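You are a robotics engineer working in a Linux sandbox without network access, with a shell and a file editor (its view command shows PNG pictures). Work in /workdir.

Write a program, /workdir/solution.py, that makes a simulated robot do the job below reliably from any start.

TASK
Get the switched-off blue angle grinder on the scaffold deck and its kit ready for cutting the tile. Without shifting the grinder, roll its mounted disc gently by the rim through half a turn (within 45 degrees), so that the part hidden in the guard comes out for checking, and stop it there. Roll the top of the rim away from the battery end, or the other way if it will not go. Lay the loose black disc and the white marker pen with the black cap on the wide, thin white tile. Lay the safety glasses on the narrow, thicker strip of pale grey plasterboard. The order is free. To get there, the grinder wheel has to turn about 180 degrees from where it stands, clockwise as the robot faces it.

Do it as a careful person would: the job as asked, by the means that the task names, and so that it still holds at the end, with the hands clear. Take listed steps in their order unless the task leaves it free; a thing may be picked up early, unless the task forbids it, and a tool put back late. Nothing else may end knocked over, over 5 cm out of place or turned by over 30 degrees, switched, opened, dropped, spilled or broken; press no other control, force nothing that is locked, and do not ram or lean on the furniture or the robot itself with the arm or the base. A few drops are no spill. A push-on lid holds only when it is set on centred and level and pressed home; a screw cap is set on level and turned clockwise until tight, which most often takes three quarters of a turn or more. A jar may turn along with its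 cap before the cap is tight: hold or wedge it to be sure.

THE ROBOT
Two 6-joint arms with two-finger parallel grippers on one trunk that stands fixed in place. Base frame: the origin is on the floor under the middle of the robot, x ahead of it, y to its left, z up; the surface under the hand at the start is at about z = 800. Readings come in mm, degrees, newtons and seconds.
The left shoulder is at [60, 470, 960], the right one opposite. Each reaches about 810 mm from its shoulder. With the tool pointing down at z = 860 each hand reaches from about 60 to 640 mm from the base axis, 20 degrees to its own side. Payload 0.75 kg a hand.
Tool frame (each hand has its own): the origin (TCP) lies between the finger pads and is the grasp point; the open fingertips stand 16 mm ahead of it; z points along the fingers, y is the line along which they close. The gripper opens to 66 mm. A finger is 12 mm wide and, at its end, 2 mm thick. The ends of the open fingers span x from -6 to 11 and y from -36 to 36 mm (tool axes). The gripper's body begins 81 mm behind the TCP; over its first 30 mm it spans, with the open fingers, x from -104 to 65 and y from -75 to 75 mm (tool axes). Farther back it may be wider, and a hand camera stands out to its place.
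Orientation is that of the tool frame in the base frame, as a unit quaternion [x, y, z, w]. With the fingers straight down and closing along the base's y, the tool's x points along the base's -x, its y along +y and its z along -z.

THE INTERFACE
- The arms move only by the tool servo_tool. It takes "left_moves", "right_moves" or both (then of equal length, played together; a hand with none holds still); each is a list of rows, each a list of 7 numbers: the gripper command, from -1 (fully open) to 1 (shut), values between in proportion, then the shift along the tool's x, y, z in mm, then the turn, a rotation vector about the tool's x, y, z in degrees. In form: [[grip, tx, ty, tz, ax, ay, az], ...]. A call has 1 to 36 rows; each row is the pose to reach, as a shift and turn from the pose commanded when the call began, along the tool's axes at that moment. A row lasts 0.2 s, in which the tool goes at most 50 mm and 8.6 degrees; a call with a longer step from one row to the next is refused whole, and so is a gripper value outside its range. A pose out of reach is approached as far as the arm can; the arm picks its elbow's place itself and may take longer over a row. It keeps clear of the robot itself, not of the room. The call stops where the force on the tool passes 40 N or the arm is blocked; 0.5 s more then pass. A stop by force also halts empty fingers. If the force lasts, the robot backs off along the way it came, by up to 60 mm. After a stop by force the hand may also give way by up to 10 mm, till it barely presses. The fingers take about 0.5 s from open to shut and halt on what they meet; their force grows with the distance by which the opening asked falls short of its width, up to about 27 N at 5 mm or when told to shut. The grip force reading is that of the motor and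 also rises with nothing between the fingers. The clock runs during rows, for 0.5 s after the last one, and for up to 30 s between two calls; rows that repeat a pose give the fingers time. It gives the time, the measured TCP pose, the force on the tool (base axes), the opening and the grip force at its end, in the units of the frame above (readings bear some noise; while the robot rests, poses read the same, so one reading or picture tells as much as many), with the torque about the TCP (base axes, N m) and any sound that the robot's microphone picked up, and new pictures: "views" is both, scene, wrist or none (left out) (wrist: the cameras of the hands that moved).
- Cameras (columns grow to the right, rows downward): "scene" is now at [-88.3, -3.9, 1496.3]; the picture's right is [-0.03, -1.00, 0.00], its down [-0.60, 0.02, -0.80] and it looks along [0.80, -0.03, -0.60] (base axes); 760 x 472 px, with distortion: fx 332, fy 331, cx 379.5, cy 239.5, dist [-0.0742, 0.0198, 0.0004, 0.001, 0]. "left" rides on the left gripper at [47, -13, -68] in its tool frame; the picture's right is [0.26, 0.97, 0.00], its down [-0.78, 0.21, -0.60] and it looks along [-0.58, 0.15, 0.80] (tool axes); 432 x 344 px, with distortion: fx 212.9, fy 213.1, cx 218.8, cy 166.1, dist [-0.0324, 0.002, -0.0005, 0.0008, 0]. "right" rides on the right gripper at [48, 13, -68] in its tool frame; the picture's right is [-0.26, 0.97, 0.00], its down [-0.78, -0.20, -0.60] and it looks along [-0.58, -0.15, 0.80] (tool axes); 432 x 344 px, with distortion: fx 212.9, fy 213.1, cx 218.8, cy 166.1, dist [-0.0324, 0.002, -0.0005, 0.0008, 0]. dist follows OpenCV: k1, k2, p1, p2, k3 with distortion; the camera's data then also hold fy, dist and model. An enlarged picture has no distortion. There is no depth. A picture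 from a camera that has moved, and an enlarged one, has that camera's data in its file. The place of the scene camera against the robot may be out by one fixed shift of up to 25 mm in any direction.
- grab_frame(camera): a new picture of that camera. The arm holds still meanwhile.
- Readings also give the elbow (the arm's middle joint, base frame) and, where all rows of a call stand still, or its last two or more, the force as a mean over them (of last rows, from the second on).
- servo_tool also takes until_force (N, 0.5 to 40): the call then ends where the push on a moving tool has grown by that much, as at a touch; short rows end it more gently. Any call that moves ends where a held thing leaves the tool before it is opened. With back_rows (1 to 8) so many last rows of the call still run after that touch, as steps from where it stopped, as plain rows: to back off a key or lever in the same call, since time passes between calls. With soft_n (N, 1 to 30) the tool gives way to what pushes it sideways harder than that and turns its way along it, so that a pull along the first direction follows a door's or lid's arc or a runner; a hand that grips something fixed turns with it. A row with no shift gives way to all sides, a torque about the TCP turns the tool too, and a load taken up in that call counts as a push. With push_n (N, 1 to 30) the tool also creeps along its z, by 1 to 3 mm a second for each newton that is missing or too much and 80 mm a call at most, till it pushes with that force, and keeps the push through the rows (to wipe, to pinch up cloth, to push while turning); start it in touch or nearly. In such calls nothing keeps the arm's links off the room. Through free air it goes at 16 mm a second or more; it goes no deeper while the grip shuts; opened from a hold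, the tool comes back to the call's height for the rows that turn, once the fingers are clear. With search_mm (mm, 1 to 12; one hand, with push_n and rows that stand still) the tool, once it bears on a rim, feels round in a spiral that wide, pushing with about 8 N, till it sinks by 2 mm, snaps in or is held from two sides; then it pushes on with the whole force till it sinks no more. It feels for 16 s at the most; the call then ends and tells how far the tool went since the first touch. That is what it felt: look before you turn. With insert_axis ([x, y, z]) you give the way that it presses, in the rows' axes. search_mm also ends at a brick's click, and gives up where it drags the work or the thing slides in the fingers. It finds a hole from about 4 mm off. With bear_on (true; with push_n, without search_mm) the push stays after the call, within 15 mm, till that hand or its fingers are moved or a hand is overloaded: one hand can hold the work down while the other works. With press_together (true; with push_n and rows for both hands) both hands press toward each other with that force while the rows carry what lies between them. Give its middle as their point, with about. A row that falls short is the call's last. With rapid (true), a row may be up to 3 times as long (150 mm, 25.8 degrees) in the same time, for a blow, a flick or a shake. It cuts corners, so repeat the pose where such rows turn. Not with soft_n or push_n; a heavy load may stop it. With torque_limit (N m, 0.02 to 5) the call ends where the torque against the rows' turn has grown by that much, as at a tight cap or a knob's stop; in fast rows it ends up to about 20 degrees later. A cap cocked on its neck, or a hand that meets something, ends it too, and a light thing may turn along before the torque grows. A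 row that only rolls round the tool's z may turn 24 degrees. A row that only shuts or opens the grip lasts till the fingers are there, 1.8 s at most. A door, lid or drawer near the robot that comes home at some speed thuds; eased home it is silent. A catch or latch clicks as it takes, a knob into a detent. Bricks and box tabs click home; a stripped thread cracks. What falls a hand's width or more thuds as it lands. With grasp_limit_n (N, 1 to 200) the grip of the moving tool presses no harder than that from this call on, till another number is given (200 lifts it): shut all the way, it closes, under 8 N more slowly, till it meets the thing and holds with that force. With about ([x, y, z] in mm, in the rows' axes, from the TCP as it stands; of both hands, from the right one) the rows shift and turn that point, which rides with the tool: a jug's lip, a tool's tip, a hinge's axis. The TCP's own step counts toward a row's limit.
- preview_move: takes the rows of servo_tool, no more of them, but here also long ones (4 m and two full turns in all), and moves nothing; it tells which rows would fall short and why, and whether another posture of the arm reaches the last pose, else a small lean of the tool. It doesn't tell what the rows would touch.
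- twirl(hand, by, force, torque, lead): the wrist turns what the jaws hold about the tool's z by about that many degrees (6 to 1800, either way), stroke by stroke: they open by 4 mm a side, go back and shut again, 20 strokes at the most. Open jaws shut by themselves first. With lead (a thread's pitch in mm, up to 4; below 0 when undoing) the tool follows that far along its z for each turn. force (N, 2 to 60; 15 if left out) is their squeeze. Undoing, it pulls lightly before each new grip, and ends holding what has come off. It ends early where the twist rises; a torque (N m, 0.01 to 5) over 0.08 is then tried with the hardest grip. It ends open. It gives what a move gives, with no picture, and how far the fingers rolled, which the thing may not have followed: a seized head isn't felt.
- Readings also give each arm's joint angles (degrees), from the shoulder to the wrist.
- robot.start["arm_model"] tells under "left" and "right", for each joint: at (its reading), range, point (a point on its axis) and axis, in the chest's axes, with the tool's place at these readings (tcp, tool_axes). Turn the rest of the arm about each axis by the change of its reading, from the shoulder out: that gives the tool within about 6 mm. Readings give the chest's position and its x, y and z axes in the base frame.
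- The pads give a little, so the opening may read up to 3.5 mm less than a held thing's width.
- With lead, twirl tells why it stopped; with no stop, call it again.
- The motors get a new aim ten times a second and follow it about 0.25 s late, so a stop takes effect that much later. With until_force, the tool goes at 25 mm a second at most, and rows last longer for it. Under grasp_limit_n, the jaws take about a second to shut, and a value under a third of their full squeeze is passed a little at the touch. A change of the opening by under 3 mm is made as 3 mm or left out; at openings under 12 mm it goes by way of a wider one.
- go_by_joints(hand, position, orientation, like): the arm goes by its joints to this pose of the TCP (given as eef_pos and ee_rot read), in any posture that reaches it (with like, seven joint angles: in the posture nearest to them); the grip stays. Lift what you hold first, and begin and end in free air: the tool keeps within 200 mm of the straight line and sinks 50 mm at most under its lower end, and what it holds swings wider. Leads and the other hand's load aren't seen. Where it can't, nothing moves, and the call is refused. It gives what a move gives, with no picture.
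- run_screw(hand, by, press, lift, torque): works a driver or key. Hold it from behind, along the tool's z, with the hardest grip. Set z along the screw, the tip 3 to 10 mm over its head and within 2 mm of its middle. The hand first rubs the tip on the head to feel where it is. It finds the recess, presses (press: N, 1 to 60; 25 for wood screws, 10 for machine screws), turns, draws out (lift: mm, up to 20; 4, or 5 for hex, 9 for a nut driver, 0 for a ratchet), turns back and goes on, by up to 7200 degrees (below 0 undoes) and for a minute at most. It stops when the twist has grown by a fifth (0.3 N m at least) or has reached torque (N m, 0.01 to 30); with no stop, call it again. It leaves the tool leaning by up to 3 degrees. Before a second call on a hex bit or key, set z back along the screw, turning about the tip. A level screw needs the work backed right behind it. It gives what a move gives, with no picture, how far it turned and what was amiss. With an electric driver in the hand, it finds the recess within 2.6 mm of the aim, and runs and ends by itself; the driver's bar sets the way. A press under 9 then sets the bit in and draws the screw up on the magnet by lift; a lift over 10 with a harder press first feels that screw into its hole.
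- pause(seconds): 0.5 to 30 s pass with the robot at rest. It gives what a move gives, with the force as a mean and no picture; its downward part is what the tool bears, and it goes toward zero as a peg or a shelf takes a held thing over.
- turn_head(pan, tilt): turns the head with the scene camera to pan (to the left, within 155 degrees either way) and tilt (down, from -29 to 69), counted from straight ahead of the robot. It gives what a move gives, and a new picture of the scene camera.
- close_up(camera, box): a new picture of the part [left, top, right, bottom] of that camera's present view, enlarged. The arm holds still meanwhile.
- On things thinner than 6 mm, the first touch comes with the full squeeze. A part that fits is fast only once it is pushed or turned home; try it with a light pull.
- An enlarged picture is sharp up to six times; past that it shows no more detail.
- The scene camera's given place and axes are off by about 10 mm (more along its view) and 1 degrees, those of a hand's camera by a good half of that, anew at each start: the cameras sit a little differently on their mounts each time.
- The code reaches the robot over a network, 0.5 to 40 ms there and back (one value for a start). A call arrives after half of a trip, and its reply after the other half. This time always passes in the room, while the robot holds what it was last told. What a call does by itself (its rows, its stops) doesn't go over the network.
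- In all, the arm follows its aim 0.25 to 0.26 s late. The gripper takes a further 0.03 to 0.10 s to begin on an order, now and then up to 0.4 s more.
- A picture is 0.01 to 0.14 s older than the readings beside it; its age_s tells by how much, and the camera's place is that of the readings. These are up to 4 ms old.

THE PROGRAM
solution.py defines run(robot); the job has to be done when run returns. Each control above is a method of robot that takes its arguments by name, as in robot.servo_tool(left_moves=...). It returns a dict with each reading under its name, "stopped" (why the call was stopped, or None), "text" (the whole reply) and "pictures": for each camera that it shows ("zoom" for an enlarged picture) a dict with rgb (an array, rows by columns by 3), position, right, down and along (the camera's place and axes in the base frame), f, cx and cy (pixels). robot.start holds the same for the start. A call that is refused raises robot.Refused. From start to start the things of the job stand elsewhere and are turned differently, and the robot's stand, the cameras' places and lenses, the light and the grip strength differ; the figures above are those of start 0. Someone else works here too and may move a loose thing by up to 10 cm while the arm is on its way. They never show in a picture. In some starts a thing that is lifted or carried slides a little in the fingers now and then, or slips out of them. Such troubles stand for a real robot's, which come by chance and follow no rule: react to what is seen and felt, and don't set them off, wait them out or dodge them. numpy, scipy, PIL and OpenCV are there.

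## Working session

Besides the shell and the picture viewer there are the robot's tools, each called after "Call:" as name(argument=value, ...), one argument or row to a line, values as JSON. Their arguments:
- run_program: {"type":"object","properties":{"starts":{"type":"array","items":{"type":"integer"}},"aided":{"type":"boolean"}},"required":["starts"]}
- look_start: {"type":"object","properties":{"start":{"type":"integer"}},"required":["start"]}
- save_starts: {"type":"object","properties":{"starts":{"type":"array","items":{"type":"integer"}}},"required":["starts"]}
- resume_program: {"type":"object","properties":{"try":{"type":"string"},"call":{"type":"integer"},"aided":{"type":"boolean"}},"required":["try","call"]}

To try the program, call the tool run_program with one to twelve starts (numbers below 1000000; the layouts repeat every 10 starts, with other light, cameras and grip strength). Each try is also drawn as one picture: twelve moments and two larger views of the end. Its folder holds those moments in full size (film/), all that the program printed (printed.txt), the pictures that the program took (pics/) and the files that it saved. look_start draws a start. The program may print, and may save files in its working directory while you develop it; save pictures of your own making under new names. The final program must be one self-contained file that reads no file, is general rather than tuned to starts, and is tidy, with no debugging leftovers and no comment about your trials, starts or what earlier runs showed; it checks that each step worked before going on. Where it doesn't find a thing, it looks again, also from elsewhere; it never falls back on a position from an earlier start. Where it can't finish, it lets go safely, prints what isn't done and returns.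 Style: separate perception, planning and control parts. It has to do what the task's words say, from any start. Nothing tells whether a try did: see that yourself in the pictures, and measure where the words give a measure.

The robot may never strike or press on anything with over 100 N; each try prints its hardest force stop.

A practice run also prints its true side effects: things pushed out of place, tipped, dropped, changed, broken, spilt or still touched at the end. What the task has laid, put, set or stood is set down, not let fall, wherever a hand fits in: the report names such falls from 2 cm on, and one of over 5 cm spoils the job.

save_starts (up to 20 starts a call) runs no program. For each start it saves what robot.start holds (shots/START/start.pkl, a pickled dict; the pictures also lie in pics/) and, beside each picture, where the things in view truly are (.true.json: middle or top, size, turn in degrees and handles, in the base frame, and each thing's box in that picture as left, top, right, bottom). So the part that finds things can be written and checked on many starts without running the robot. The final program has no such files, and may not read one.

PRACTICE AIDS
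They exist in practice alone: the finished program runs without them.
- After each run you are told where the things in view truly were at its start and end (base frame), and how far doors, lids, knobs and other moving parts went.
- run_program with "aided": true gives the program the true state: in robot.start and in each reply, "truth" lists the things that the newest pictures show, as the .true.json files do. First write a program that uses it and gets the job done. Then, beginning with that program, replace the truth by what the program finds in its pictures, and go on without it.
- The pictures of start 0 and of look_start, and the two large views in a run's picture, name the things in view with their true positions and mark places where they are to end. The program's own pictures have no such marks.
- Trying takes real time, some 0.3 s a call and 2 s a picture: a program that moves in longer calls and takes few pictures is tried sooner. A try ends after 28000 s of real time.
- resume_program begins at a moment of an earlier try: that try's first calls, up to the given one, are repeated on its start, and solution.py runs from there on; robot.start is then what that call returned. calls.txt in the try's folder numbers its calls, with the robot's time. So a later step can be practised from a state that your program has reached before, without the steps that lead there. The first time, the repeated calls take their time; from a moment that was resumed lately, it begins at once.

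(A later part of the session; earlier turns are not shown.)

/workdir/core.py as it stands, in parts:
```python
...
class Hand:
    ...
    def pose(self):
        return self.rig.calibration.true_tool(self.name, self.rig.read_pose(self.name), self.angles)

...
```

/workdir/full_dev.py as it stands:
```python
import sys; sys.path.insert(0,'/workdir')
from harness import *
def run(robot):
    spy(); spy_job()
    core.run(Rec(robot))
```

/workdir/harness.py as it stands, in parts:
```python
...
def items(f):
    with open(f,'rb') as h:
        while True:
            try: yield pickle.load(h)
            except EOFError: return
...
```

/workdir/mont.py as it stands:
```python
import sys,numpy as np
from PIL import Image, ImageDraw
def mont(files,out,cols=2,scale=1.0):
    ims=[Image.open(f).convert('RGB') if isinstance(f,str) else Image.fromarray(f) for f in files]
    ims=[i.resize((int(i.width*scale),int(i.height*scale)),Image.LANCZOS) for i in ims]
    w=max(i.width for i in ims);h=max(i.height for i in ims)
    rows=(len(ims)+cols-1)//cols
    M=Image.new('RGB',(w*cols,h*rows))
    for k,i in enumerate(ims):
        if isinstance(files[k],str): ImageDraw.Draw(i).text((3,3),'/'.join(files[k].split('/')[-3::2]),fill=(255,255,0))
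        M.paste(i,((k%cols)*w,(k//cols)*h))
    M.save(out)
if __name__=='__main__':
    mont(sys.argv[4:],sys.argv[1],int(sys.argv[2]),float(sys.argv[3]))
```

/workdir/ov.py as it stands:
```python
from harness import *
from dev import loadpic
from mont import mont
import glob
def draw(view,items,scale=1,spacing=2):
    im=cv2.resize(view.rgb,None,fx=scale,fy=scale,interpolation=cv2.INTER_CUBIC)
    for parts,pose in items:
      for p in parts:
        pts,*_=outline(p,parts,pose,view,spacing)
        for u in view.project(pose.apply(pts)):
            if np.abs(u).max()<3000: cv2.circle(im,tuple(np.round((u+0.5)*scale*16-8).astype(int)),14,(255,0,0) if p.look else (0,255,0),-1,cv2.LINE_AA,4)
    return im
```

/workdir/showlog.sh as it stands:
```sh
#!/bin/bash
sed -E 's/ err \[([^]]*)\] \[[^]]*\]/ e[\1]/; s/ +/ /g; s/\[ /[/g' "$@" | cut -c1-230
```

View /workdir/runs/022_start100/film.png

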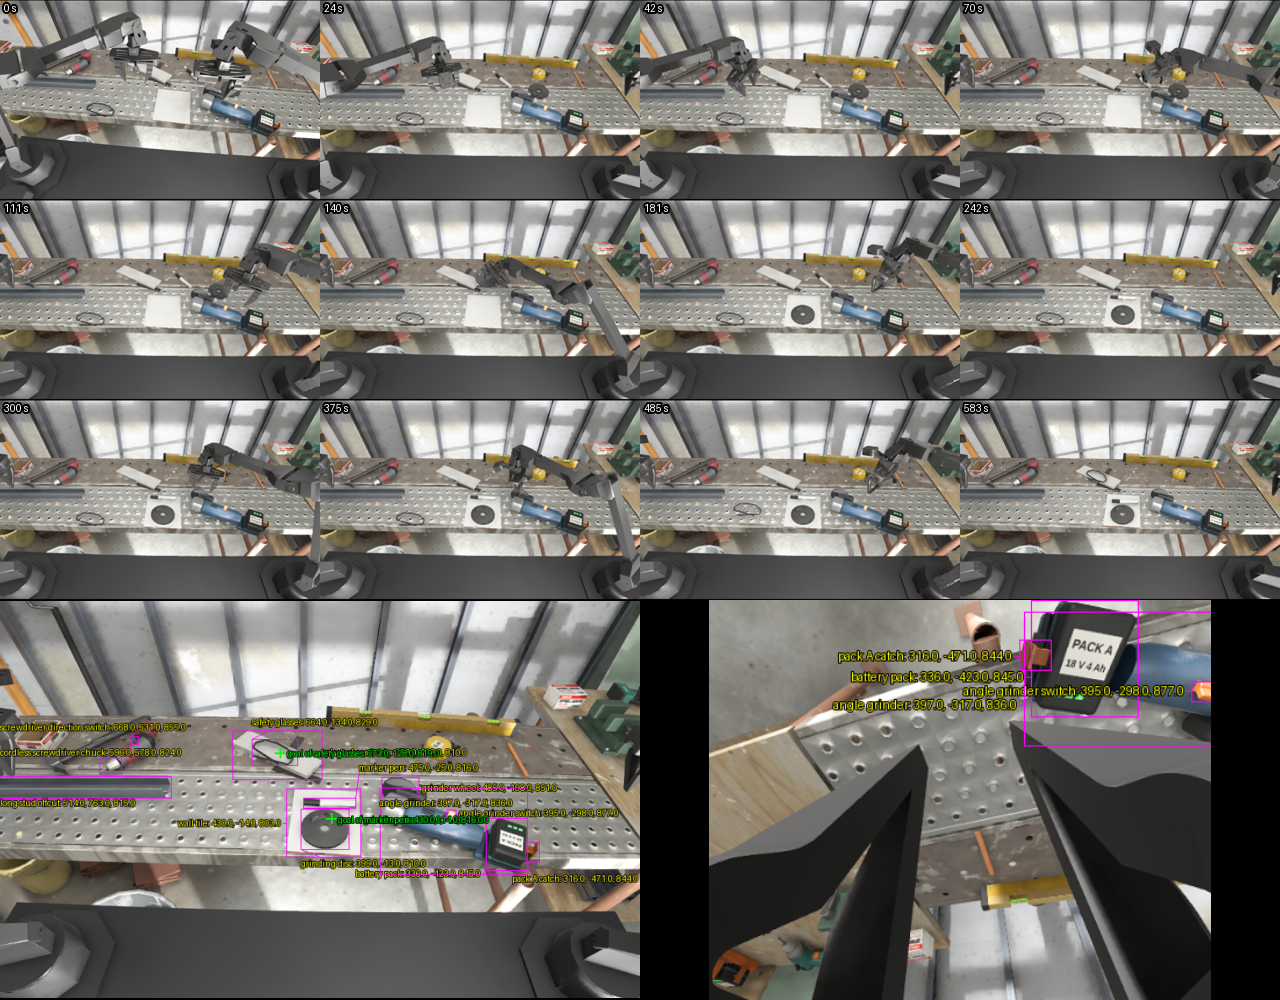

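```bash
cd /workdir; cp solution.py tmp/solution_022.py; cp full_dev.py solution.py; cat tc.py; cat tp.py | head -40
```

```text
from tp import *
rng=np.random.default_rng(int(sys.argv[2]) if len(sys.argv)>2 else 0)
shape={'d':DISC,'p':PEN,'g':GLASSES}[sys.argv[1]]
tot=0;bad=0;costs=[]
for s in range(10):
    st,T=start(s); th=truth_things(T); P=Planner({h:Routes(ArmModel(st,h)) for h in HANDS}); P.vacated=[th[k].place for k in BASES]
    front=th[GRINDER].place[0]-150
    if shape is not DISC:
        p=P.plan(DISC,th); th[DISC]=th[TILE]@p.rest
    out=[]; t0=time.time()
    for k in range(14):
        while True:
            d=rng.uniform(50,100)*heading(rng.uniform(0,360)); pose=th[shape].shifted(d).turned(UP*rng.uniform(-10,10))
            pts=pose.apply(bulk(shape.blocks))
            if clearance(pts,without(th,shape))>8 and pose.place[0]>front+30: break
        t2={**th,shape:pose}
        p=P.transfer(shape,t2,spots(shape,t2)); tot+=1
        if p is None:
            p=P.relay(shape,t2)
            if p is None: bad+=1
            out.append('%s%s'%('NONE' if p is None else 'relay%.0f'%p.cost,np.r_[pose.place[:2],pose.yaw].round().astype(int)))
        else: costs.append(p.cost)
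    print(s,th[shape].place[:2],' '.join(out),'%.0fs'%(time.time()-t0),flush=True)
print(bad,'of',tot,np.percentile(costs,[50,75,90]))
from harness import *
import sys
def truth_things(T):
    th={}
    for sh,n in NAMES.items():
        t=T[n]; c=np.array(t['centre'],float); c[2]=800
        if sh is GRINDER: yaw=bearing(t['axis'])
        elif sh is GLASSES: yaw=t['yaw']-90
        else: yaw=t['yaw']
        if sh is STRIP: c[2]=804
        th[sh]=Pose.level(c,yaw)
    return th
def start(s):
    st=pickle.load(open(f'shots/{s}/start.pkl','rb')); T={}
    for cam in ('left','right','scene'):
        try: T.update({t['name']:t for t in json.load(open(f'shots/{s}/pics/000_{cam}.true.json'))['things']})
        except FileNotFoundError: pass
    return st,T
if __name__=='__main__':
  for s in map(int,sys.argv[1:]):
    st,T=start(s)
    miss=[n for n in NAMES.values() if n not in T]
    if miss: print(s,'missing',miss); continue
    th=truth_things(T); routes={h:Routes(ArmModel(st,h)) for h in HANDS}; P=Planner(routes)
    th2=dict(th)
    for sh in (DISC,PEN,GLASSES):
        t=time.time(); p=P.plan(sh,th2)
        if p is None: print(s,sh.name,'NONE %.1fs'%(time.time()-t)); continue
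        a=th2[sh]@p.grip.pose; th2[sh]=th2[BASES[sh]]@p.rest; b=th2[sh]@p.grip.pose; m=routes[p.hand].model
        f=lambda x:'%s yaw %4d lean %2d ytilt %3d slack %3d'%(x.place.round(),yaw_and_lean(x.axes)[0],np.linalg.norm(yaw_and_lean(x.axes)[1]),np.degrees(np.arcsin(x.axes[2,1])),m.slack(x))
        ld=p.grip.pose.local(bulk(sh.blocks)); w=routes[p.hand].low(a,b,ld,th2[GRINDER]); pts=np.r_[ld,hand_points(66)]
        print('  route n%d top %d room %d slack %d lean %d'%(len(w),max(x.apply(ld)[:,2].min() for x in w),min(clearance(x.apply(pts),{GRINDER:th2[GRINDER]}) for x in w),min(m.slack(x) for x in w),max(np.linalg.norm(yaw_and_lean(x.axes)[1]) for x in w)),'body %d'%min(x.apply(HAND_BODY)[:,2].min() for x in w),end=' ')
        print(s,sh.name[:6],p.hand[0],'cost %.1f'%p.cost,f(a),'->',f(b),p.rest.place[:2].round(),round(p.rest.yaw),'%.1fs'%(time.time()-t))
```

Call:
run_program(
  starts=[100],
  aided=true,
)

```text
start 100: the program ran to its end; ended at 1980 s after 918 calls; force stops 10, the hardest at 48 N; side effects: none; picture: runs/023_start100/film.png
truly, at the start (base frame, mm): grinder wheel middle [485.0, -198.0, 851.0], turned to -0.0 degrees (shut 0.0, open 360.0); grinding disc middle [572.0, -327.0, 803.0], turned 30.0 degrees; wall tile middle [426.0, -17.0, 803.0], turned 87.0 degrees; marker pen middle [646.0, -134.0, 809.0], turned 36.0 degrees; safety glasses middle [366.0, 325.0, 813.0], turned 83.0 degrees; plasterboard strip middle [673.0, 128.0, 810.0], turned -122.0 degrees; angle grinder switch middle [394.0, -298.0, 877.0], turned to -0.0 degrees (shut 0.0, open 60.0); angle grinder middle [396.0, -317.0, 836.0], turned 67.0 degrees; battery pack middle [336.0, -423.0, 845.0], turned 67.0 degrees; steel square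 middle [660.0, 36.0, 802.0], turned -22.0 degrees; pack A catch middle [316.0, -472.0, 844.0], turned to -0.0 degrees (shut 0.0, open 28.0)
truly, at the end (base frame, mm): grinder wheel middle [485.0, -198.0, 851.0], turned to 183.9 degrees (shut 0.0, open 360.0); grinding disc middle [391.0, -18.0, 819.0], turned -140.0 degrees; wall tile middle [463.0, -29.0, 803.0], turned 89.0 degrees; marker pen middle [435.0, 34.0, 816.0], turned 176.0 degrees; safety glasses middle [665.0, 132.0, 829.0], turned 64.0 degrees; plasterboard strip middle [675.0, 129.0, 810.0], turned -120.0 degrees; pack A catch middle [316.0, -471.0, 844.0], turned to -0.0 degrees (shut 0.0, open 28.0); battery pack middle [336.0, -423.0, 845.0], turned 67.0 degrees; angle grinder switch middle [395.0, -298.0, 877.0], turned to -0.0 degrees (shut 0.0, open 60.0); angle grinder middle [396.0, -317.0, 836.0], turned 67.0 degrees; cordless screwdriver chuck middle [596.0, 578.0, 824.0], turned to -0.0 degrees (shut 0.0, open 360.0); long stud offcut middle [514.0, 763.0, 815.0], turned -89.0 degrees; screwdriver direction switch middle [668.0, 531.0, 855.0], turned to -0.0 degrees (shut 0.0, open 60.0)
truly, parts that move: grinder wheel turns from 0 (shut) to 360 (open) degrees: -0 at the start, -0.6 to 183.9 on the way, 183.9 at the end; angle grinder switch turns from 0 (shut) to 60 (open) degrees: -0 at the start, -0 to -0 on the way, -0 at the end; pack A catch turns from 0 (shut) to 28 (open) degrees: -0 at the start, -0 to -0 on the way, -0 at the end; cordless screwdriver chuck turns from 0 (shut) to 360 (open) degrees: -0 at the start, -0 to -0 on the way, -0 at the end; screwdriver direction switch turns from 0 (shut) to 60 (open) degrees: -0 at the start, -0 to -0 on the way, -0 at the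 end
Setback: the hand's camera does not show the tile at the expected place.
Setback: the hand's camera does not show the tile at the expected place.
Setback: the right arm stopped in row 9 (right hand): the force on the tool passed its limit at 43 N (the readings are from after the stop); the commanded pose is now the measured one.
Setback: the hand's camera does not show the tile at the expected place.
Setback: the hand's camera does not show the tile at the expected place.
Setback: the hand's camera does not show the marker pen at the expected place.
Setback: the hand's camera does not show the marker pen at the expected place.
Not done: laying the loose disc on the tile.
Not done: laying the marker pen on the tile.
```

```bash
cd /workdir; cp tmp/solution_022.py solution.py; ./showlog.sh runs/023_start100/log.txt | cut -c1-190 | grep -v "^ #" | head -150
```

```text
 search tile 0.96+0.71 0.74+0.57 0.60+0.41 
 search plast 0.91+0.71 0.64+0.42 0.61+0.39 
 search grind 0.84+1.00 0.68+0.63 0.63+0.45 
 search loose 0.96+0.98 0.80+0.42 0.70+0.35 
 search marke 0.92+0.83 0.82+0.62 0.82+0.32 
 search safet 0.96+0.84 0.75+0.00 0.74+0.00 
===== survey t=84 cpu 17.6
tile [425. -16.5 800. ] 87.2 true [426.0, -17.0, 803.0] 87.0 d [-1. 0.5]
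plasterboard strip [684.7 129.5 800. ] 58.7 true [673.0, 128.0, 810.0] -122.0 d [11.7 1.5]
grinder [486.5 -198.9 800. ] -23.1 true [485.0, -198.0, 851.0] None d [1.5 -0.9]
loose disc [576.1 -329.8 800. ] 5.0 true [572.0, -327.0, 803.0] 30.0 d [4.1 -2.8]
marker pen [652.4 -135.9 800. ] 36.0 true [646.0, -134.0, 809.0] 36.0 d [6.4 -1.9]
safety glasses [364.7 326.6 800. ] -8.3 true [366.0, 325.0, 813.0] 83.0 d [-1.3 1.6]
 undone ['loose disc', 'marker pen', 'safety glasses', 'grinder']
saved s0 at call 49
-- see_to loose disc
 near tile moved [2.2 -2.3 1.8] 0 z 801.8 sup 0.98 n87 d [1.2 -1.8]
-- pick right loose disc
 near loose moved [-3. 1.6 0.7] 2 z 800.7 sup 0.84 n70 d [1.1 -1.2]
 near loose moved [-0.5 0.2 0.3] -1 z 801.1 sup 0.89 n66 d [0.6 -1. ]
 near loose moved [-0.1 0.1 0.2] 0 z 801.3 sup 0.97 n61 d [0.4 -0.9]
-- carry right loose disc
-- set_down right loose disc
 search tile 0.76+0.93 0.58+0.63 0.55+0.54 
 search plast 0.91+0.90 0.62+0.52 0.59+0.53 
 search grind 0.84+1.00 0.68+0.63 0.63+0.40 
 search loose 0.89+1.00 0.79+0.35 0.69+0.38 
 search marke 0.92+0.83 0.82+0.57 0.81+0.30 
 search safet 0.96+0.83 0.75+0.00 0.73+0.00 
===== survey t=155 cpu 17.0
tile [423.5 -16.7 801.8] 87.2 true [426.0, -17.0, 803.0] 87.0 d [-2.5 0.3]
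plasterboard strip [682. 129.5 800. ] 58.8 true [673.0, 128.0, 810.0] -122.0 d [9. 1.5]
grinder [485.3 -198.4 800. ] -23.1 true [485.0, -198.0, 851.0] None d [0.3 -0.4]
loose disc [392.8 -17.2 808.8] 1.7 true [395.0, -18.0, 810.0] 110.0 d [-2.2 0.8]
marker pen [649.9 -135.4 800. ] 36.1 true [646.0, -134.0, 809.0] 36.0 d [3.9 -1.4]
safety glasses [364. 325.9 800. ] -8.3 true [366.0, 325.0, 813.0] 83.0 d [-2. 0.9]
 undone ['marker pen', 'safety glasses', 'grinder']
saved s1 at call 88
-- see_to marker pen
 near tile moved [5.5 7.4 -6.8] 0 z 795.0 sup 0.96 n78 d [3. 7.6]
-- pick right marker pen
 near marke moved [2.7 4. 0. ] 0 z 800.0 sup 0.80 n92 d [6.6 2.5]
 near marke moved [-0.6 -0.5 0. ] 0 z 800.0 sup 0.67 n89 d [6.1 2. ]
 near marke moved [1.1 1.1 0. ] 0 z 800.0 sup 0.73 n92 d [7.1 3.1]
-- carry right marker pen
-- set_down right marker pen
 search tile 0.69+0.57 0.64+0.72 0.55+0.50 
 search plast 0.91+0.93 0.54+0.48 0.53+0.54 
 search grind 0.84+1.00 0.68+0.63 0.67+0.63 
 search loose 0.87+1.00 0.78+0.40 0.69+0.42 
 search marke 0.97+0.83 0.81+0.58 0.81+0.30 
 search safet 0.95+0.83 0.75+0.00 0.72+0.00 
===== survey t=215 cpu 16.5
tile [402.2 -16.1 795. ] 86.3 true [423.0, -17.0, 803.0] 87.0 d [-20.8 0.9]
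plasterboard strip [681.3 129.2 800. ] 58.9 true [673.0, 128.0, 810.0] -122.0 d [8.3 1.2]
grinder [484.9 -198.5 800. ] -23.2 true [485.0, -198.0, 851.0] None d [-0.1 -0.5]
loose disc [395.1 -17.3 802. ] 0.0 true [392.0, -17.0, 810.0] 110.0 d [3.1 -0.3]
marker pen [508.1 -17.2 800. ] 85.5 true [501.0, -21.0, 816.0] 86.0 d [7.1 3.8]
safety glasses [363.8 325.5 800. ] -8.3 true [366.0, 325.0, 813.0] 83.0 d [-2.2 0.5]
 undone ['marker pen', 'safety glasses', 'grinder']
saved s2 at call 121
-- see_to marker pen
 near tile moved [10.2 13.5 -3.9] -1 z 791.1 sup 0.86 n74 d [-10.5 14.5]
-- pick right marker pen
 near marke moved [-5.4 6.5 0. ] 0 z 800.0 sup 0.90 n80 d [1.8 10.3]
 near marke moved [-0.2 1.8 0. ] -1 z 800.0 sup 0.69 n77 d [1.6 12.1]
 near marke moved [0.4 2.9 0. ] 0 z 800.0 sup 0.79 n78 d [2. 15.]
-- carry right marker pen
-- set_down right marker pen
 search tile 0.68+0.51 0.60+0.65 0.55+0.56 NONE
 search plast 0.91+0.97 0.54+0.46 0.53+0.54 
 search grind 0.83+1.00 0.68+0.56 0.60+0.00 
 search loose 0.88+1.00 0.80+0.42 0.70+0.41 
 search marke 0.94+0.87 0.82+0.24 0.81+0.57 
 search safet 0.95+0.84 0.75+0.00 0.72+0.00 
-- seek
 search tile 0.41+0.58 0.39+0.65 0.38+0.58 NONE
 search tile 0.49+0.55 0.48+0.54 0.41+0.54 NONE
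 search tile 0.51+0.57 0.47+0.70 0.46+0.38 NONE
 search tile 0.46+0.56 0.43+0.55 0.42+0.63 NONE
 search tile 0.45+0.50 0.44+0.49 0.42+0.44 NONE
 search tile 0.51+0.56 0.43+0.47 0.37+0.46 
 search tile 0.44+0.55 0.40+0.59 0.39+0.49 NONE
 search tile 0.46+0.62 0.43+0.45 0.43+0.46 NONE
 search tile 0.34+0.50 0.32+0.64 0.30+0.64 NONE
 search tile 0.30+0.45 0.30+0.56 0.30+0.64 
 search tile 0.31+0.49 0.30+0.49 0.30+0.53 NONE
 search tile 0.43+0.69 0.41+0.68 0.40+0.63 
 search tile 0.37+0.60 0.35+0.55 0.35+0.47 NONE
 search tile 0.39+0.59 0.38+0.56 0.37+0.48 
 search tile 0.33+0.61 0.33+0.55 0.33+0.70 NONE
 search tile 0.37+0.80 0.37+0.66 0.33+0.51 NONE
===== survey t=383 cpu 49.0
plasterboard strip [680.5 129. 800. ] 58.9 true [673.0, 128.0, 810.0] -122.0 d [7.5 1. ]
grinder [484.5 -198.6 800. ] -23.2 true [485.0, -198.0, 851.0] None d [-0.5 -0.6]
loose disc [400.7 -15.1 800. ] 0.1 true [396.0, -15.0, 810.0] 111.0 d [4.7 -0.1]
marker pen [497.8 -19.9 800. ] 86.5 true [492.0, -23.0, 816.0] 87.0 d [5.8 3.1]
safety glasses [363.5 325.2 800. ] -8.3 true [366.0, 325.0, 813.0] 83.0 d [-2.5 0.2]
tile [407.2 0.6 791.1] 85.6 true [428.0, -14.0, 803.0] 87.0 d [-20.8 14.6]
 undone ['loose disc', 'marker pen', 'safety glasses', 'grinder']
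saved s3 at call 191
-- see_to loose disc
 near tile moved [11.4 5.7 -14.7] 2 z 776.4 sup 0.76 n86 d [-9.4 20.3]
-- pick right loose disc
 near loose moved [-3.8 -1.1 7.6] 0 z 807.6 sup 1.00 n68 d [0.9 -1.3]
 near loose moved [0.1 -0.5 0.6] 0 z 808.2 sup 1.00 n66 d [1. -1.8]
 near loose moved [-0.4 -0.3 -0.1] 0 z 808.2 sup 1.00 n64 d [0.6 -2.1]
-- carry right loose disc
-- set_down right loose disc
 search tile 0.67+0.63 0.60+0.52 0.54+0.53 
 search plast 0.91+0.87 0.54+0.46 0.53+0.53 
 search grind 0.84+1.00 0.68+0.63 0.67+0.69 
 search loose 0.87+0.97 0.78+0.40 0.69+0.42 
 search marke 0.94+0.87 0.82+0.61 0.81+0.32 
 search safet 0.96+0.84 0.75+0.00 0.72+0.00 
===== survey t=440 cpu 17.3
tile [443.5 -8.7 776.4] 87.2 true [430.0, -11.0, 803.0] 87.0 d [13.5 2.3]
plasterboard strip [681.6 128.8 800. ] 58.8 true [673.0, 128.0, 810.0] -122.0 d [8.6 0.8]
grinder [484.6 -199.2 800. ] -23.2 true [485.0, -198.0, 851.0] None d [-0.4 -1.2]
loose disc [394.1 -5.7 800. ] 0.9 true [390.0, -5.0, 810.0] -164.0 d [4.1 -0.7]
marker pen [500.1 -17. 800. ] 86.1 true [494.0, -20.0, 816.0] 86.0 d [6.1 3. ]
safety glasses [363.1 324.9 800. ] -8.3 true [366.0, 325.0, 813.0] 83.0 d [-2.9 -0.1]
 undone ['loose disc', 'marker pen', 'safety glasses', 'grinder']
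saved s4 at call 228
-- see_to loose disc
 near tile moved [-6. 14.5 2.2] 1 z 778.6 sup 0.30 n66 d [7.5 16.8]
 SETBACK in see_to : the hand's camera does not show the tile at the expected place
-- let_go
 search tile 0.67+0.65 0.60+0.52 0.54+0.54 
 search plast 0.91+0.90 0.54+0.46 0.53+0.54 
 search grind 0.84+1.00 0.68+0.62 0.64+0.36 
 search loose 0.87+0.98 0.79+0.45 0.69+0.39 
 search marke 0.94+0.87 0.82+0.61 0.80+0.28 
 search safet 0.95+0.84 0.74+0.00 0.72+0.00 
===== survey t=478 cpu 17.7
tile [443.6 -8.8 776.4] 87.2 true [430.0, -11.0, 803.0] 87.0 d [13.6 2.2]
plasterboard strip [681.4 128.7 800. ] 58.9 true [673.0, 128.0, 810.0] -122.0 d [8.4 0.7]
grinder [484.7 -199.2 800. ] -23.2 true [485.0, -198.0, 851.0] None d [-0.3 -1.2]
loose disc [394.2 -5.8 800. ] 0.8 true [390.0, -5.0, 810.0] -164.0 d [4.2 -0.8]
marker pen [500.1 -17.1 800. ] 86.2 true [494.0, -20.0, 816.0] 86.0 d [6.1 2.9]
safety glasses [363.2 324.8 800. ] -8.3 true [366.0, 325.0, 813.0] 83.0 d [-2.8 -0.2]
 undone ['loose disc', 'marker pen', 'safety glasses', 'grinder']
saved s5 at call 240
-- see_to marker pen
 near tile moved [-5.1 -16.5 -5.9] 0 z 770.4 sup 0.62 n117 d [8.5 -14.3]
-- pick left marker pen
 near marke moved [-8.3 -8.2 0. ] -1 z 800.0 sup 0.71 n92 d [-2.2 -5.3]
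 near marke moved [-0.4 0.1 0. ] 0 z 800.0 sup 0.86 n92 d [-2.6 -5.2]
 near marke moved [0. -0.4 0. ] 0 z 800.0 sup 0.75 n92 d [-2.6 -5.6]
-- carry left marker pen
```

View /workdir/runs/023_start100/film.png

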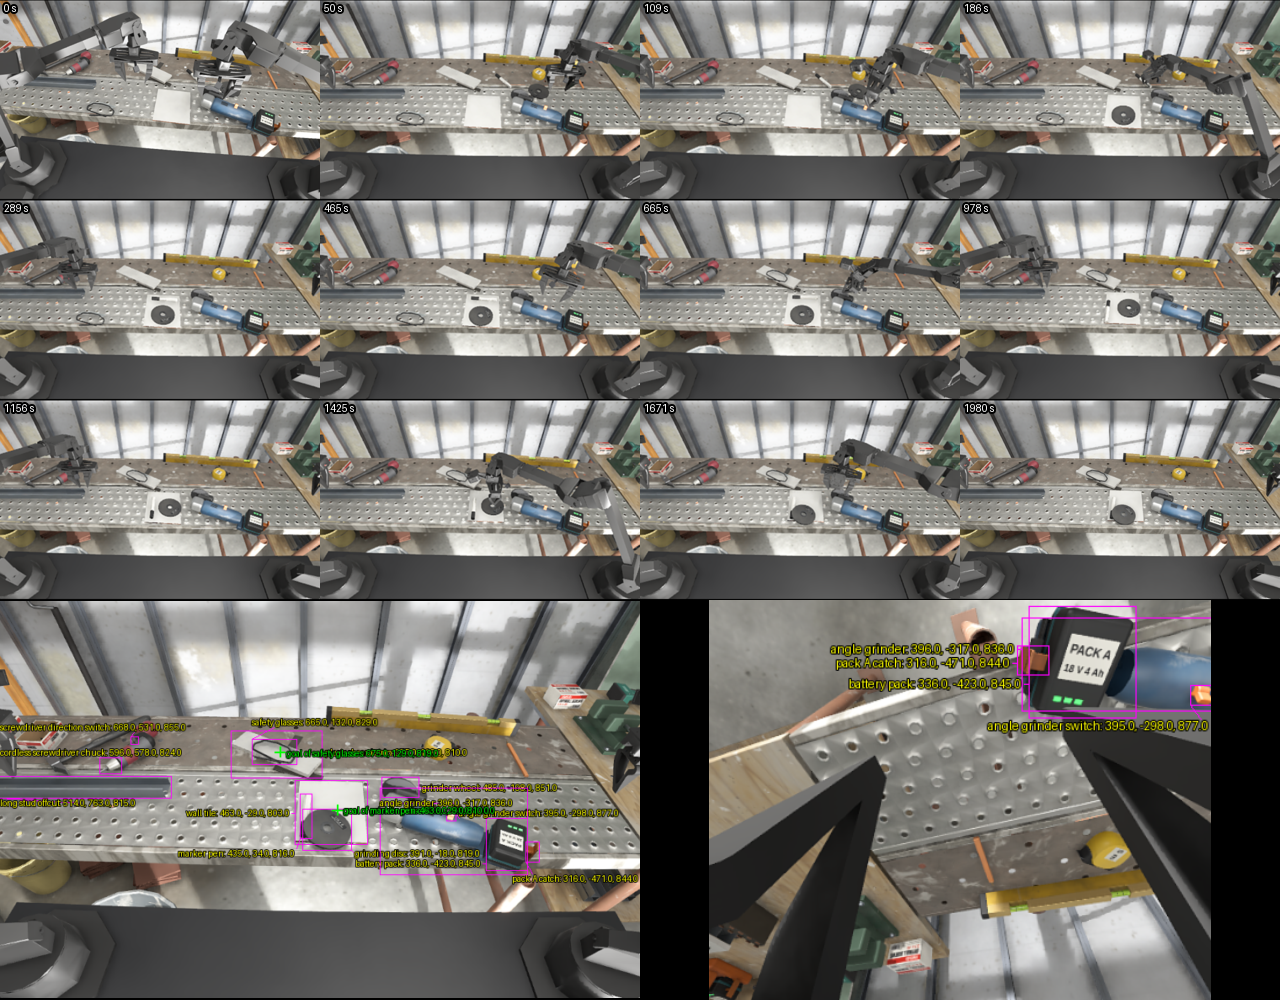

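```bash
cd /workdir; export OMP_NUM_THREADS=1; cat v7.py; cat nears.py; python3 - <<'EOF'
from harness import *
for i,(n,name,guess,views,f,t) in enumerate(items('runs/023_start100/near.pkl')):
    if name=='tile': print(i,n,name,guess.place,f.pose.place,round(f.support,2),f.count,t['centre'],views[0].pose.place)
EOF
```

```text
from harness import *
from ov import draw
import sys
L=[x for x in items(sys.argv[1]+'/near.pkl') if x[1]==sys.argv[2]]
ims=[]
for k in map(int,sys.argv[3:]):
    n,name,g,views,fit,t=L[k]; ims.append(draw(views[0],[(SH[name].parts,fit.pose)],1,6)); print(k,fit.support,doubt(SH[name],fit.pose,views))
cv2.imwrite('tmp/v.png',np.hstack(ims)[...,::-1])
from harness import *
import glob,sys,collections
D=collections.defaultdict(list)
for f in sorted(sum((glob.glob(p+'/near.pkl') for p in sys.argv[1:]),[])):
    for n,name,g,views,fit,t in items(f): D[name].append((fit.support,level_distance(fit.pose.place,g.place),f[5:16].replace('_start','/'),n))
for k,v in D.items(): print(k[:6],len(v),' '.join('%.2f(%.0fmm %s#%d)'%x for x in sorted(v)[:9]),'| max move ok %.1f'%max(x[1] for x in v if x[0]>0.55))
0 52 tile [425.  -16.5 800. ] [427.2 -18.8 801.8] 0.98 87 [426.0, -17.0, 803.0] [359.6 -60.9 983.9]
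4 91 tile [423.5 -16.7 801.8] [429.   -9.4 795. ] 0.96 78 [426.0, -17.0, 803.0] [ 466.3 -150.1  953.3]
8 124 tile [402.2 -16.1 795. ] [412.5  -2.5 791.1] 0.86 74 [423.0, -17.0, 803.0] [ 467.1 -126.4  950.5]
12 194 tile [407.2   0.6 791.1] [418.6   6.3 776.4] 0.76 86 [428.0, -14.0, 803.0] [397.9 -68.7 975.6]
16 231 tile [443.5  -8.7 776.4] [437.5   5.8 778.6] 0.3 66 [430.0, -11.0, 803.0] [374.1  18.1 958.8]
17 243 tile [443.6  -8.8 776.4] [438.5 -25.3 770.4] 0.62 117 [430.0, -11.0, 803.0] [486.8 138.5 938. ]
26 372 tile [453.4 -14.5 770.4] [460.8   0.2 770.2] 0.46 65 [436.0, -17.0, 803.0] [381.9 -28.5 955.8]
27 384 tile [453.4 -14.6 770.4] [457.6 -34.8 767.8] 0.68 102 [436.0, -17.0, 803.0] [382.3 -28.8 955.5]
31 428 tile [458.2 -10.8 767.8] [452.2 -11.1 768. ] 0.22 90 [439.0, -14.0, 803.0] [472.9 -44.9 951.7]
32 441 tile [458.2 -10.8 767.8] [441.9  -6.6 773.8] 0.78 107 [439.0, -14.0, 803.0] [321.7  39.  930.8]
36 519 tile [438.    0.9 773.8] [417.9  -9.6 769.8] 0.64 123 [447.0, -13.0, 803.0] [483.9  63.3 967.6]
40 602 tile [421.2  -5.4 769.8] [424.2 -11.8 770.7] 0.74 99 [451.0, -17.0, 803.0] [445.8  56.6 965.8]
44 677 tile [419.3 -12.6 770.7] [418.  -24.2 781.9] 0.78 79 [460.0, -31.0, 803.0] [427.  -58.4 955.4]
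48 755 tile [480.2 -38.3 781.9] [470.6 -35.6 790.9] 0.51 59 [463.0, -29.0, 803.0] [427.7 -17.3 966.1]
49 807 tile [480.8 -38.4 781.9] [480.4 -31.2 777. ] 0.73 94 [463.0, -29.0, 803.0] [ 461.5 -103.5  937.8]
53 866 tile [486.1 -38.7 777. ] [479.3 -31.3 778.1] 0.74 90 [463.0, -29.0, 803.0] [ 468.  -105.3  935.6]
```

```bash
cd /workdir; export OMP_NUM_THREADS=1; cat ov.py; python3 v7.py runs/023_start100 tile 0 1 2
```

```text
from harness import *
from dev import loadpic
from mont import mont
import glob
def draw(view,items,scale=1,spacing=2):
    im=cv2.resize(view.rgb,None,fx=scale,fy=scale,interpolation=cv2.INTER_CUBIC)
    for parts,pose in items:
      for p in parts:
        pts,*_=outline(p,parts,pose,view,spacing)
        for u in view.project(pose.apply(pts)):
            if np.abs(u).max()<3000: cv2.circle(im,tuple(np.round((u+0.5)*scale*16-8).astype(int)),14,(255,0,0) if p.look else (0,255,0),-1,cv2.LINE_AA,4)
    return im
0 0.9770114942528736 0.0
1 0.9615384615384616 0.0
2 0.8648648648648649 0.0
```

View /workdir/tmp/v.png

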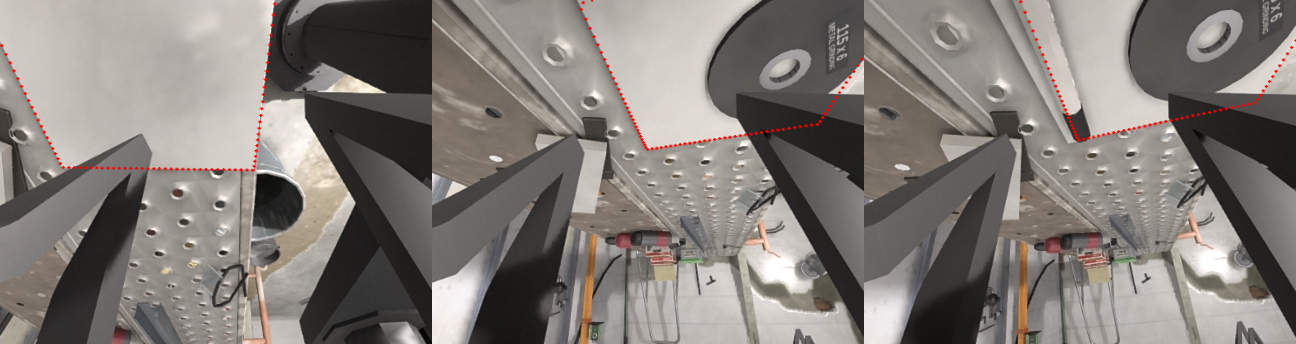

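```bash
cd /workdir; export OMP_NUM_THREADS=1; ./showlog.sh runs/023_start100/log.txt | cut -c1-170 | sed -n '/saved s1/,/saved s2/p' | head -50; python3 - <<'EOF'
from harness import *
import glob
for f in sorted(glob.glob('runs/01[4-9]*/near.pkl')+glob.glob('runs/02[01]*/near.pkl')):
    out=[]
    for n,name,g,views,fit,t in items(f):
        if name in('tile','plasterboard strip') and t: out.append('%s z%.1f d(%.0f,%.0f) s%.2f'%(name[:4],fit.pose.place[2],*(fit.pose.place-t['centre'])[:2],fit.support))
    print(f[5:16],' | '.join(out))
EOF
```

```text
saved s1 at call 88
-- see_to marker pen
 #89 r n11 tip [391.1 -307.1 992.1] e[-1.4 -5.1 -4.2] F [-11. -6. -3.] w 65.8 0.0 slack 184 
 #90 r n11 tip [483.3 -83.4 898. ] e[0.4 0.8 -4.2] F [-2. -2. 4.] w 65.8 0.1 slack 83 
 near tile moved [5.5 7.4 -6.8] 0 z 795.0 sup 0.96 n78 d [3. 7.6]
-- pick right marker pen
 #92 r n16 tip [601.1 -169.4 886.9] e[-0. 1.6 2.3] F [3. 2. 5.] w 65.8 0.0 slack 57 
 near marke moved [2.7 4. 0. ] 0 z 800.0 sup 0.80 n92 d [6.6 2.5]
 #94 r n4 tip [618.3 -159.1 854.1] e[2.3 -0.7 1.2] F [4. 1. 6.] w 65.8 0.1 slack 49 
 near marke moved [-0.6 -0.5 0. ] 0 z 800.0 sup 0.67 n89 d [6.1 2. ]
 #96 r n3 tip [620.6 -155.6 828.5] e[-2.6 -2.5 -3.6] F [-22. -12. 0.] w 65.8 0.2 slack 42 
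 near marke moved [1.1 1.1 0. ] 0 z 800.0 sup 0.73 n92 d [7.1 3.1]
 #98 r n5 tip [635.1 -142. 825.4] e[-0.1 2. -1.8] F [-25. -13. 0.] w 37.7 0.1 slack 26 
 #99 r n2 tip [635.8 -143.3 820.1] e[0.6 0.7 -1.1] F [12. 6. 2.] w 37.7 0.0 slack 27 
 #100 r n2 tip [634.4 -144.8 811.6] e[-0.8 -0.8 -3.5] F [9. 6. 3.] w 37.7 0.0 slack 30 
 #101 r n1 tip [637.2 -143.3 813.2] e[2. 0.7 5.1] F [-25. -14. 2.] w 37.7 0.0 slack 28 
 #102 r n3 tip [635.4 -144.2 805.5] e[0.2 -0.2 3.9] F [-2. -2. 7.] w 37.7 0.1 slack 29 
 #103 r n1 tip [633.8 -141.4 805.2] e[-1.4 2.6 1.7] F [14. 8. 10.] w 23.8 0.4 slack 30 
 #104 r n3 tip [633.5 -141. 805.4] F [-24. -12. 7.] w 16.8 23.7 slack 30 
-- carry right marker pen
 #105 r n2 tip [633.7 -143.9 843.7] e[-0.1 -3. 2.6] F [-1. -0. -8.] w 16.8 24.0 slack 31 
 #106 r n5 tip [627.2 -100. 850.6] e[2.6 -2.3 5.5] F [10. 6. 4.] w 16.8 24.2 slack 31 
 #107 r n5 tip [587.1 -52.1 844. ] e[-0.2 0.2 -0.6] F [-23. -16. 1.] w 16.8 24.0 slack 30 
 #108 r n5 tip [535. -44.3 840.2] e[0.6 0.4 -1.7] F [24. 18. -3.] w 16.8 23.6 slack 38 
 #109 r n4 tip [497. -35.2 842.5] e[-1.1 0. 1.7] F [21. 17. -4.] w 16.8 24.0 slack 57 
-- set_down right marker pen
 #110 r n6 tip [499.1 -35.1 822.7] e[1. 0.1 2.6] F [3. 3. 5.] w 16.8 24.3 slack 59 
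 #111 r n3 tip [498.2 -35.1 812.7] e[0. 0.1 0.6] F [2. -1. 8.] w 16.8 24.6 slack 60 
 #112 r n2 tip [498.9 -34.3 812.6] e[0.8 0.9 7.5] F [-7. -6. 12.] w 16.8 24.1 slack 60 
 #113 r n3 tip [500.7 -35.4 813.6] F [-0. -0. 0.] w 31.7 0.1 slack 60 
 #114 r n2 tip [497.5 -38.3 817.5] e[-2.8 -1.1 -1.9] F [20. 16. -6.] w 31.7 0.0 slack 63 
 #115 r n5 tip [500.9 -39.1 835.8] e[1.8 2.7 1.1] F [-1. -0. -8.] w 31.7 0.1 slack 61 
 #116 r n3 tip [498.9 -43.1 864. ] e[-0.2 -1.3 -0.7] F [-0. -0. -8.] w 31.7 0.1 slack 60 
 #117 r n12 tip [399.2 -278.9 1000.5] e[-2.8 0.3 3.9] F [13. 7. 2.] w 31.7 0.1 slack 169 
 #118 r n11 tip [294.6 -542.5 1065.8] e[-1.4 -2.5 1.8] F [2. -0. -8.] w 31.7 0.0 slack 198 
 search tile 0.69+0.57 0.64+0.72 0.55+0.50 
 search plast 0.91+0.93 0.54+0.48 0.53+0.54 
 search grind 0.84+1.00 0.68+0.63 0.67+0.63 
 search loose 0.87+1.00 0.78+0.40 0.69+0.42 
 search marke 0.97+0.83 0.81+0.58 0.81+0.30 
 search safet 0.95+0.83 0.75+0.00 0.72+0.00 
===== survey t=215 cpu 16.5
tile [402.2 -16.1 795. ] 86.3 true [423.0, -17.0, 803.0] 87.0 d [-20.8 0.9]
plasterboard strip [681.3 129.2 800. ] 58.9 true [673.0, 128.0, 810.0] -122.0 d [8.3 1.2]
grinder [484.9 -198.5 800. ] -23.2 true [485.0, -198.0, 851.0] None d [-0.1 -0.5]
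loose disc [395.1 -17.3 802. ] 0.0 true [392.0, -17.0, 810.0] 110.0 d [3.1 -0.3]
marker pen [508.1 -17.2 800. ] 85.5 true [501.0, -21.0, 816.0] 86.0 d [7.1 3.8]
safety glasses [363.8 325.5 800. ] -8.3 true [366.0, 325.0, 813.0] 83.0 d [-2.2 0.5]
 undone ['marker pen', 'safety glasses', 'grinder']
saved s2 at call 121
016_start22 tile z802.5 d(0,3) s0.92 | tile z800.9 d(-2,3) s0.96 | tile z801.0 d(-2,4) s0.99 | plas z805.7 d(-5,4) s0.96
016_start23 tile z798.9 d(-4,-0) s0.87 | tile z799.0 d(-4,-3) s0.89 | plas z804.8 d(-5,-3) s0.87
016_start29 tile z802.0 d(8,-3) s0.97 | tile z800.8 d(4,-5) s0.94 | plas z807.3 d(4,-4) s0.84
017_start29 
019_start24 tile z805.6 d(-2,6) s0.96 | tile z800.3 d(-0,1) s0.80 | tile z799.7 d(-2,1) s0.89 | tile z799.7 d(0,1) s0.99 | plas z805.5 d(-2,2) s0.99
019_start25 tile z799.4 d(7,-6) s0.96 | tile z799.8 d(6,-6) s0.98 | plas z806.1 d(5,-9) s0.99
019_start26 tile z799.1 d(-0,-1) s0.78 | tile z800.2 d(-1,-1) s0.97 | tile z800.1 d(-1,-1) s1.00 | plas z802.3 d(-4,-4) s0.89
019_start27 tile z800.8 d(4,-1) s0.94 | tile z800.7 d(2,-2) s0.94 | tile z800.8 d(2,-1) s0.97 | tile z797.1 d(-2,-3) s0.67 | plas z808.8 d(-1,2) s0.89
021_start30 tile z802.2 d(-0,-0) s0.99 | tile z801.3 d(-0,-0) s0.97 | plas z806.2 d(-3,2) s0.99 | plas z804.9 d(-4,-1) s0.97
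021_start31 tile z798.8 d(-3,4) s0.88 | tile z800.7 d(-5,3) s0.98 | plas z805.3 d(-10,4) s0.98
021_start32 tile z801.0 d(-2,4) s0.91 | tile z800.9 d(-2,3) s0.89 | tile z800.8 d(-3,4) s0.93 | plas z803.9 d(-6,2) s0.98
021_start33 tile z801.5 d(-3,-2) s0.95 | tile z799.8 d(-2,1) s0.84 | plas z806.1 d(-4,-2) s0.95
021_start38 tile z799.5 d(1,-1) s0.98 | tile z800.2 d(-0,-1) s0.93 | tile z799.8 d(-2,-2) s0.97 | plas z805.6 d(-1,-3) s1.00
021_start39 tile z800.3 d(5,-3) s0.99 | tile z801.3 d(5,-4) s0.89 | tile z800.8 d(4,-4) s0.96 | plas z804.9 d(3,-7) s0.99
021_start45 tile z800.0 d(7,-4) s1.00 | tile z800.2 d(5,-3) s0.94 | tile z800.2 d(5,-4) s0.94 | tile z800.5 d(5,-5) s0.96 | plas z805.6 d(3,-7) s0.99 | tile z800.0 d(4,-4) s0.96
021_start46 tile z797.9 d(2,-1) s0.87 | tile z800.2 d(-1,-1) s0.99 | plas z801.6 d(-3,-4) s0.90
```

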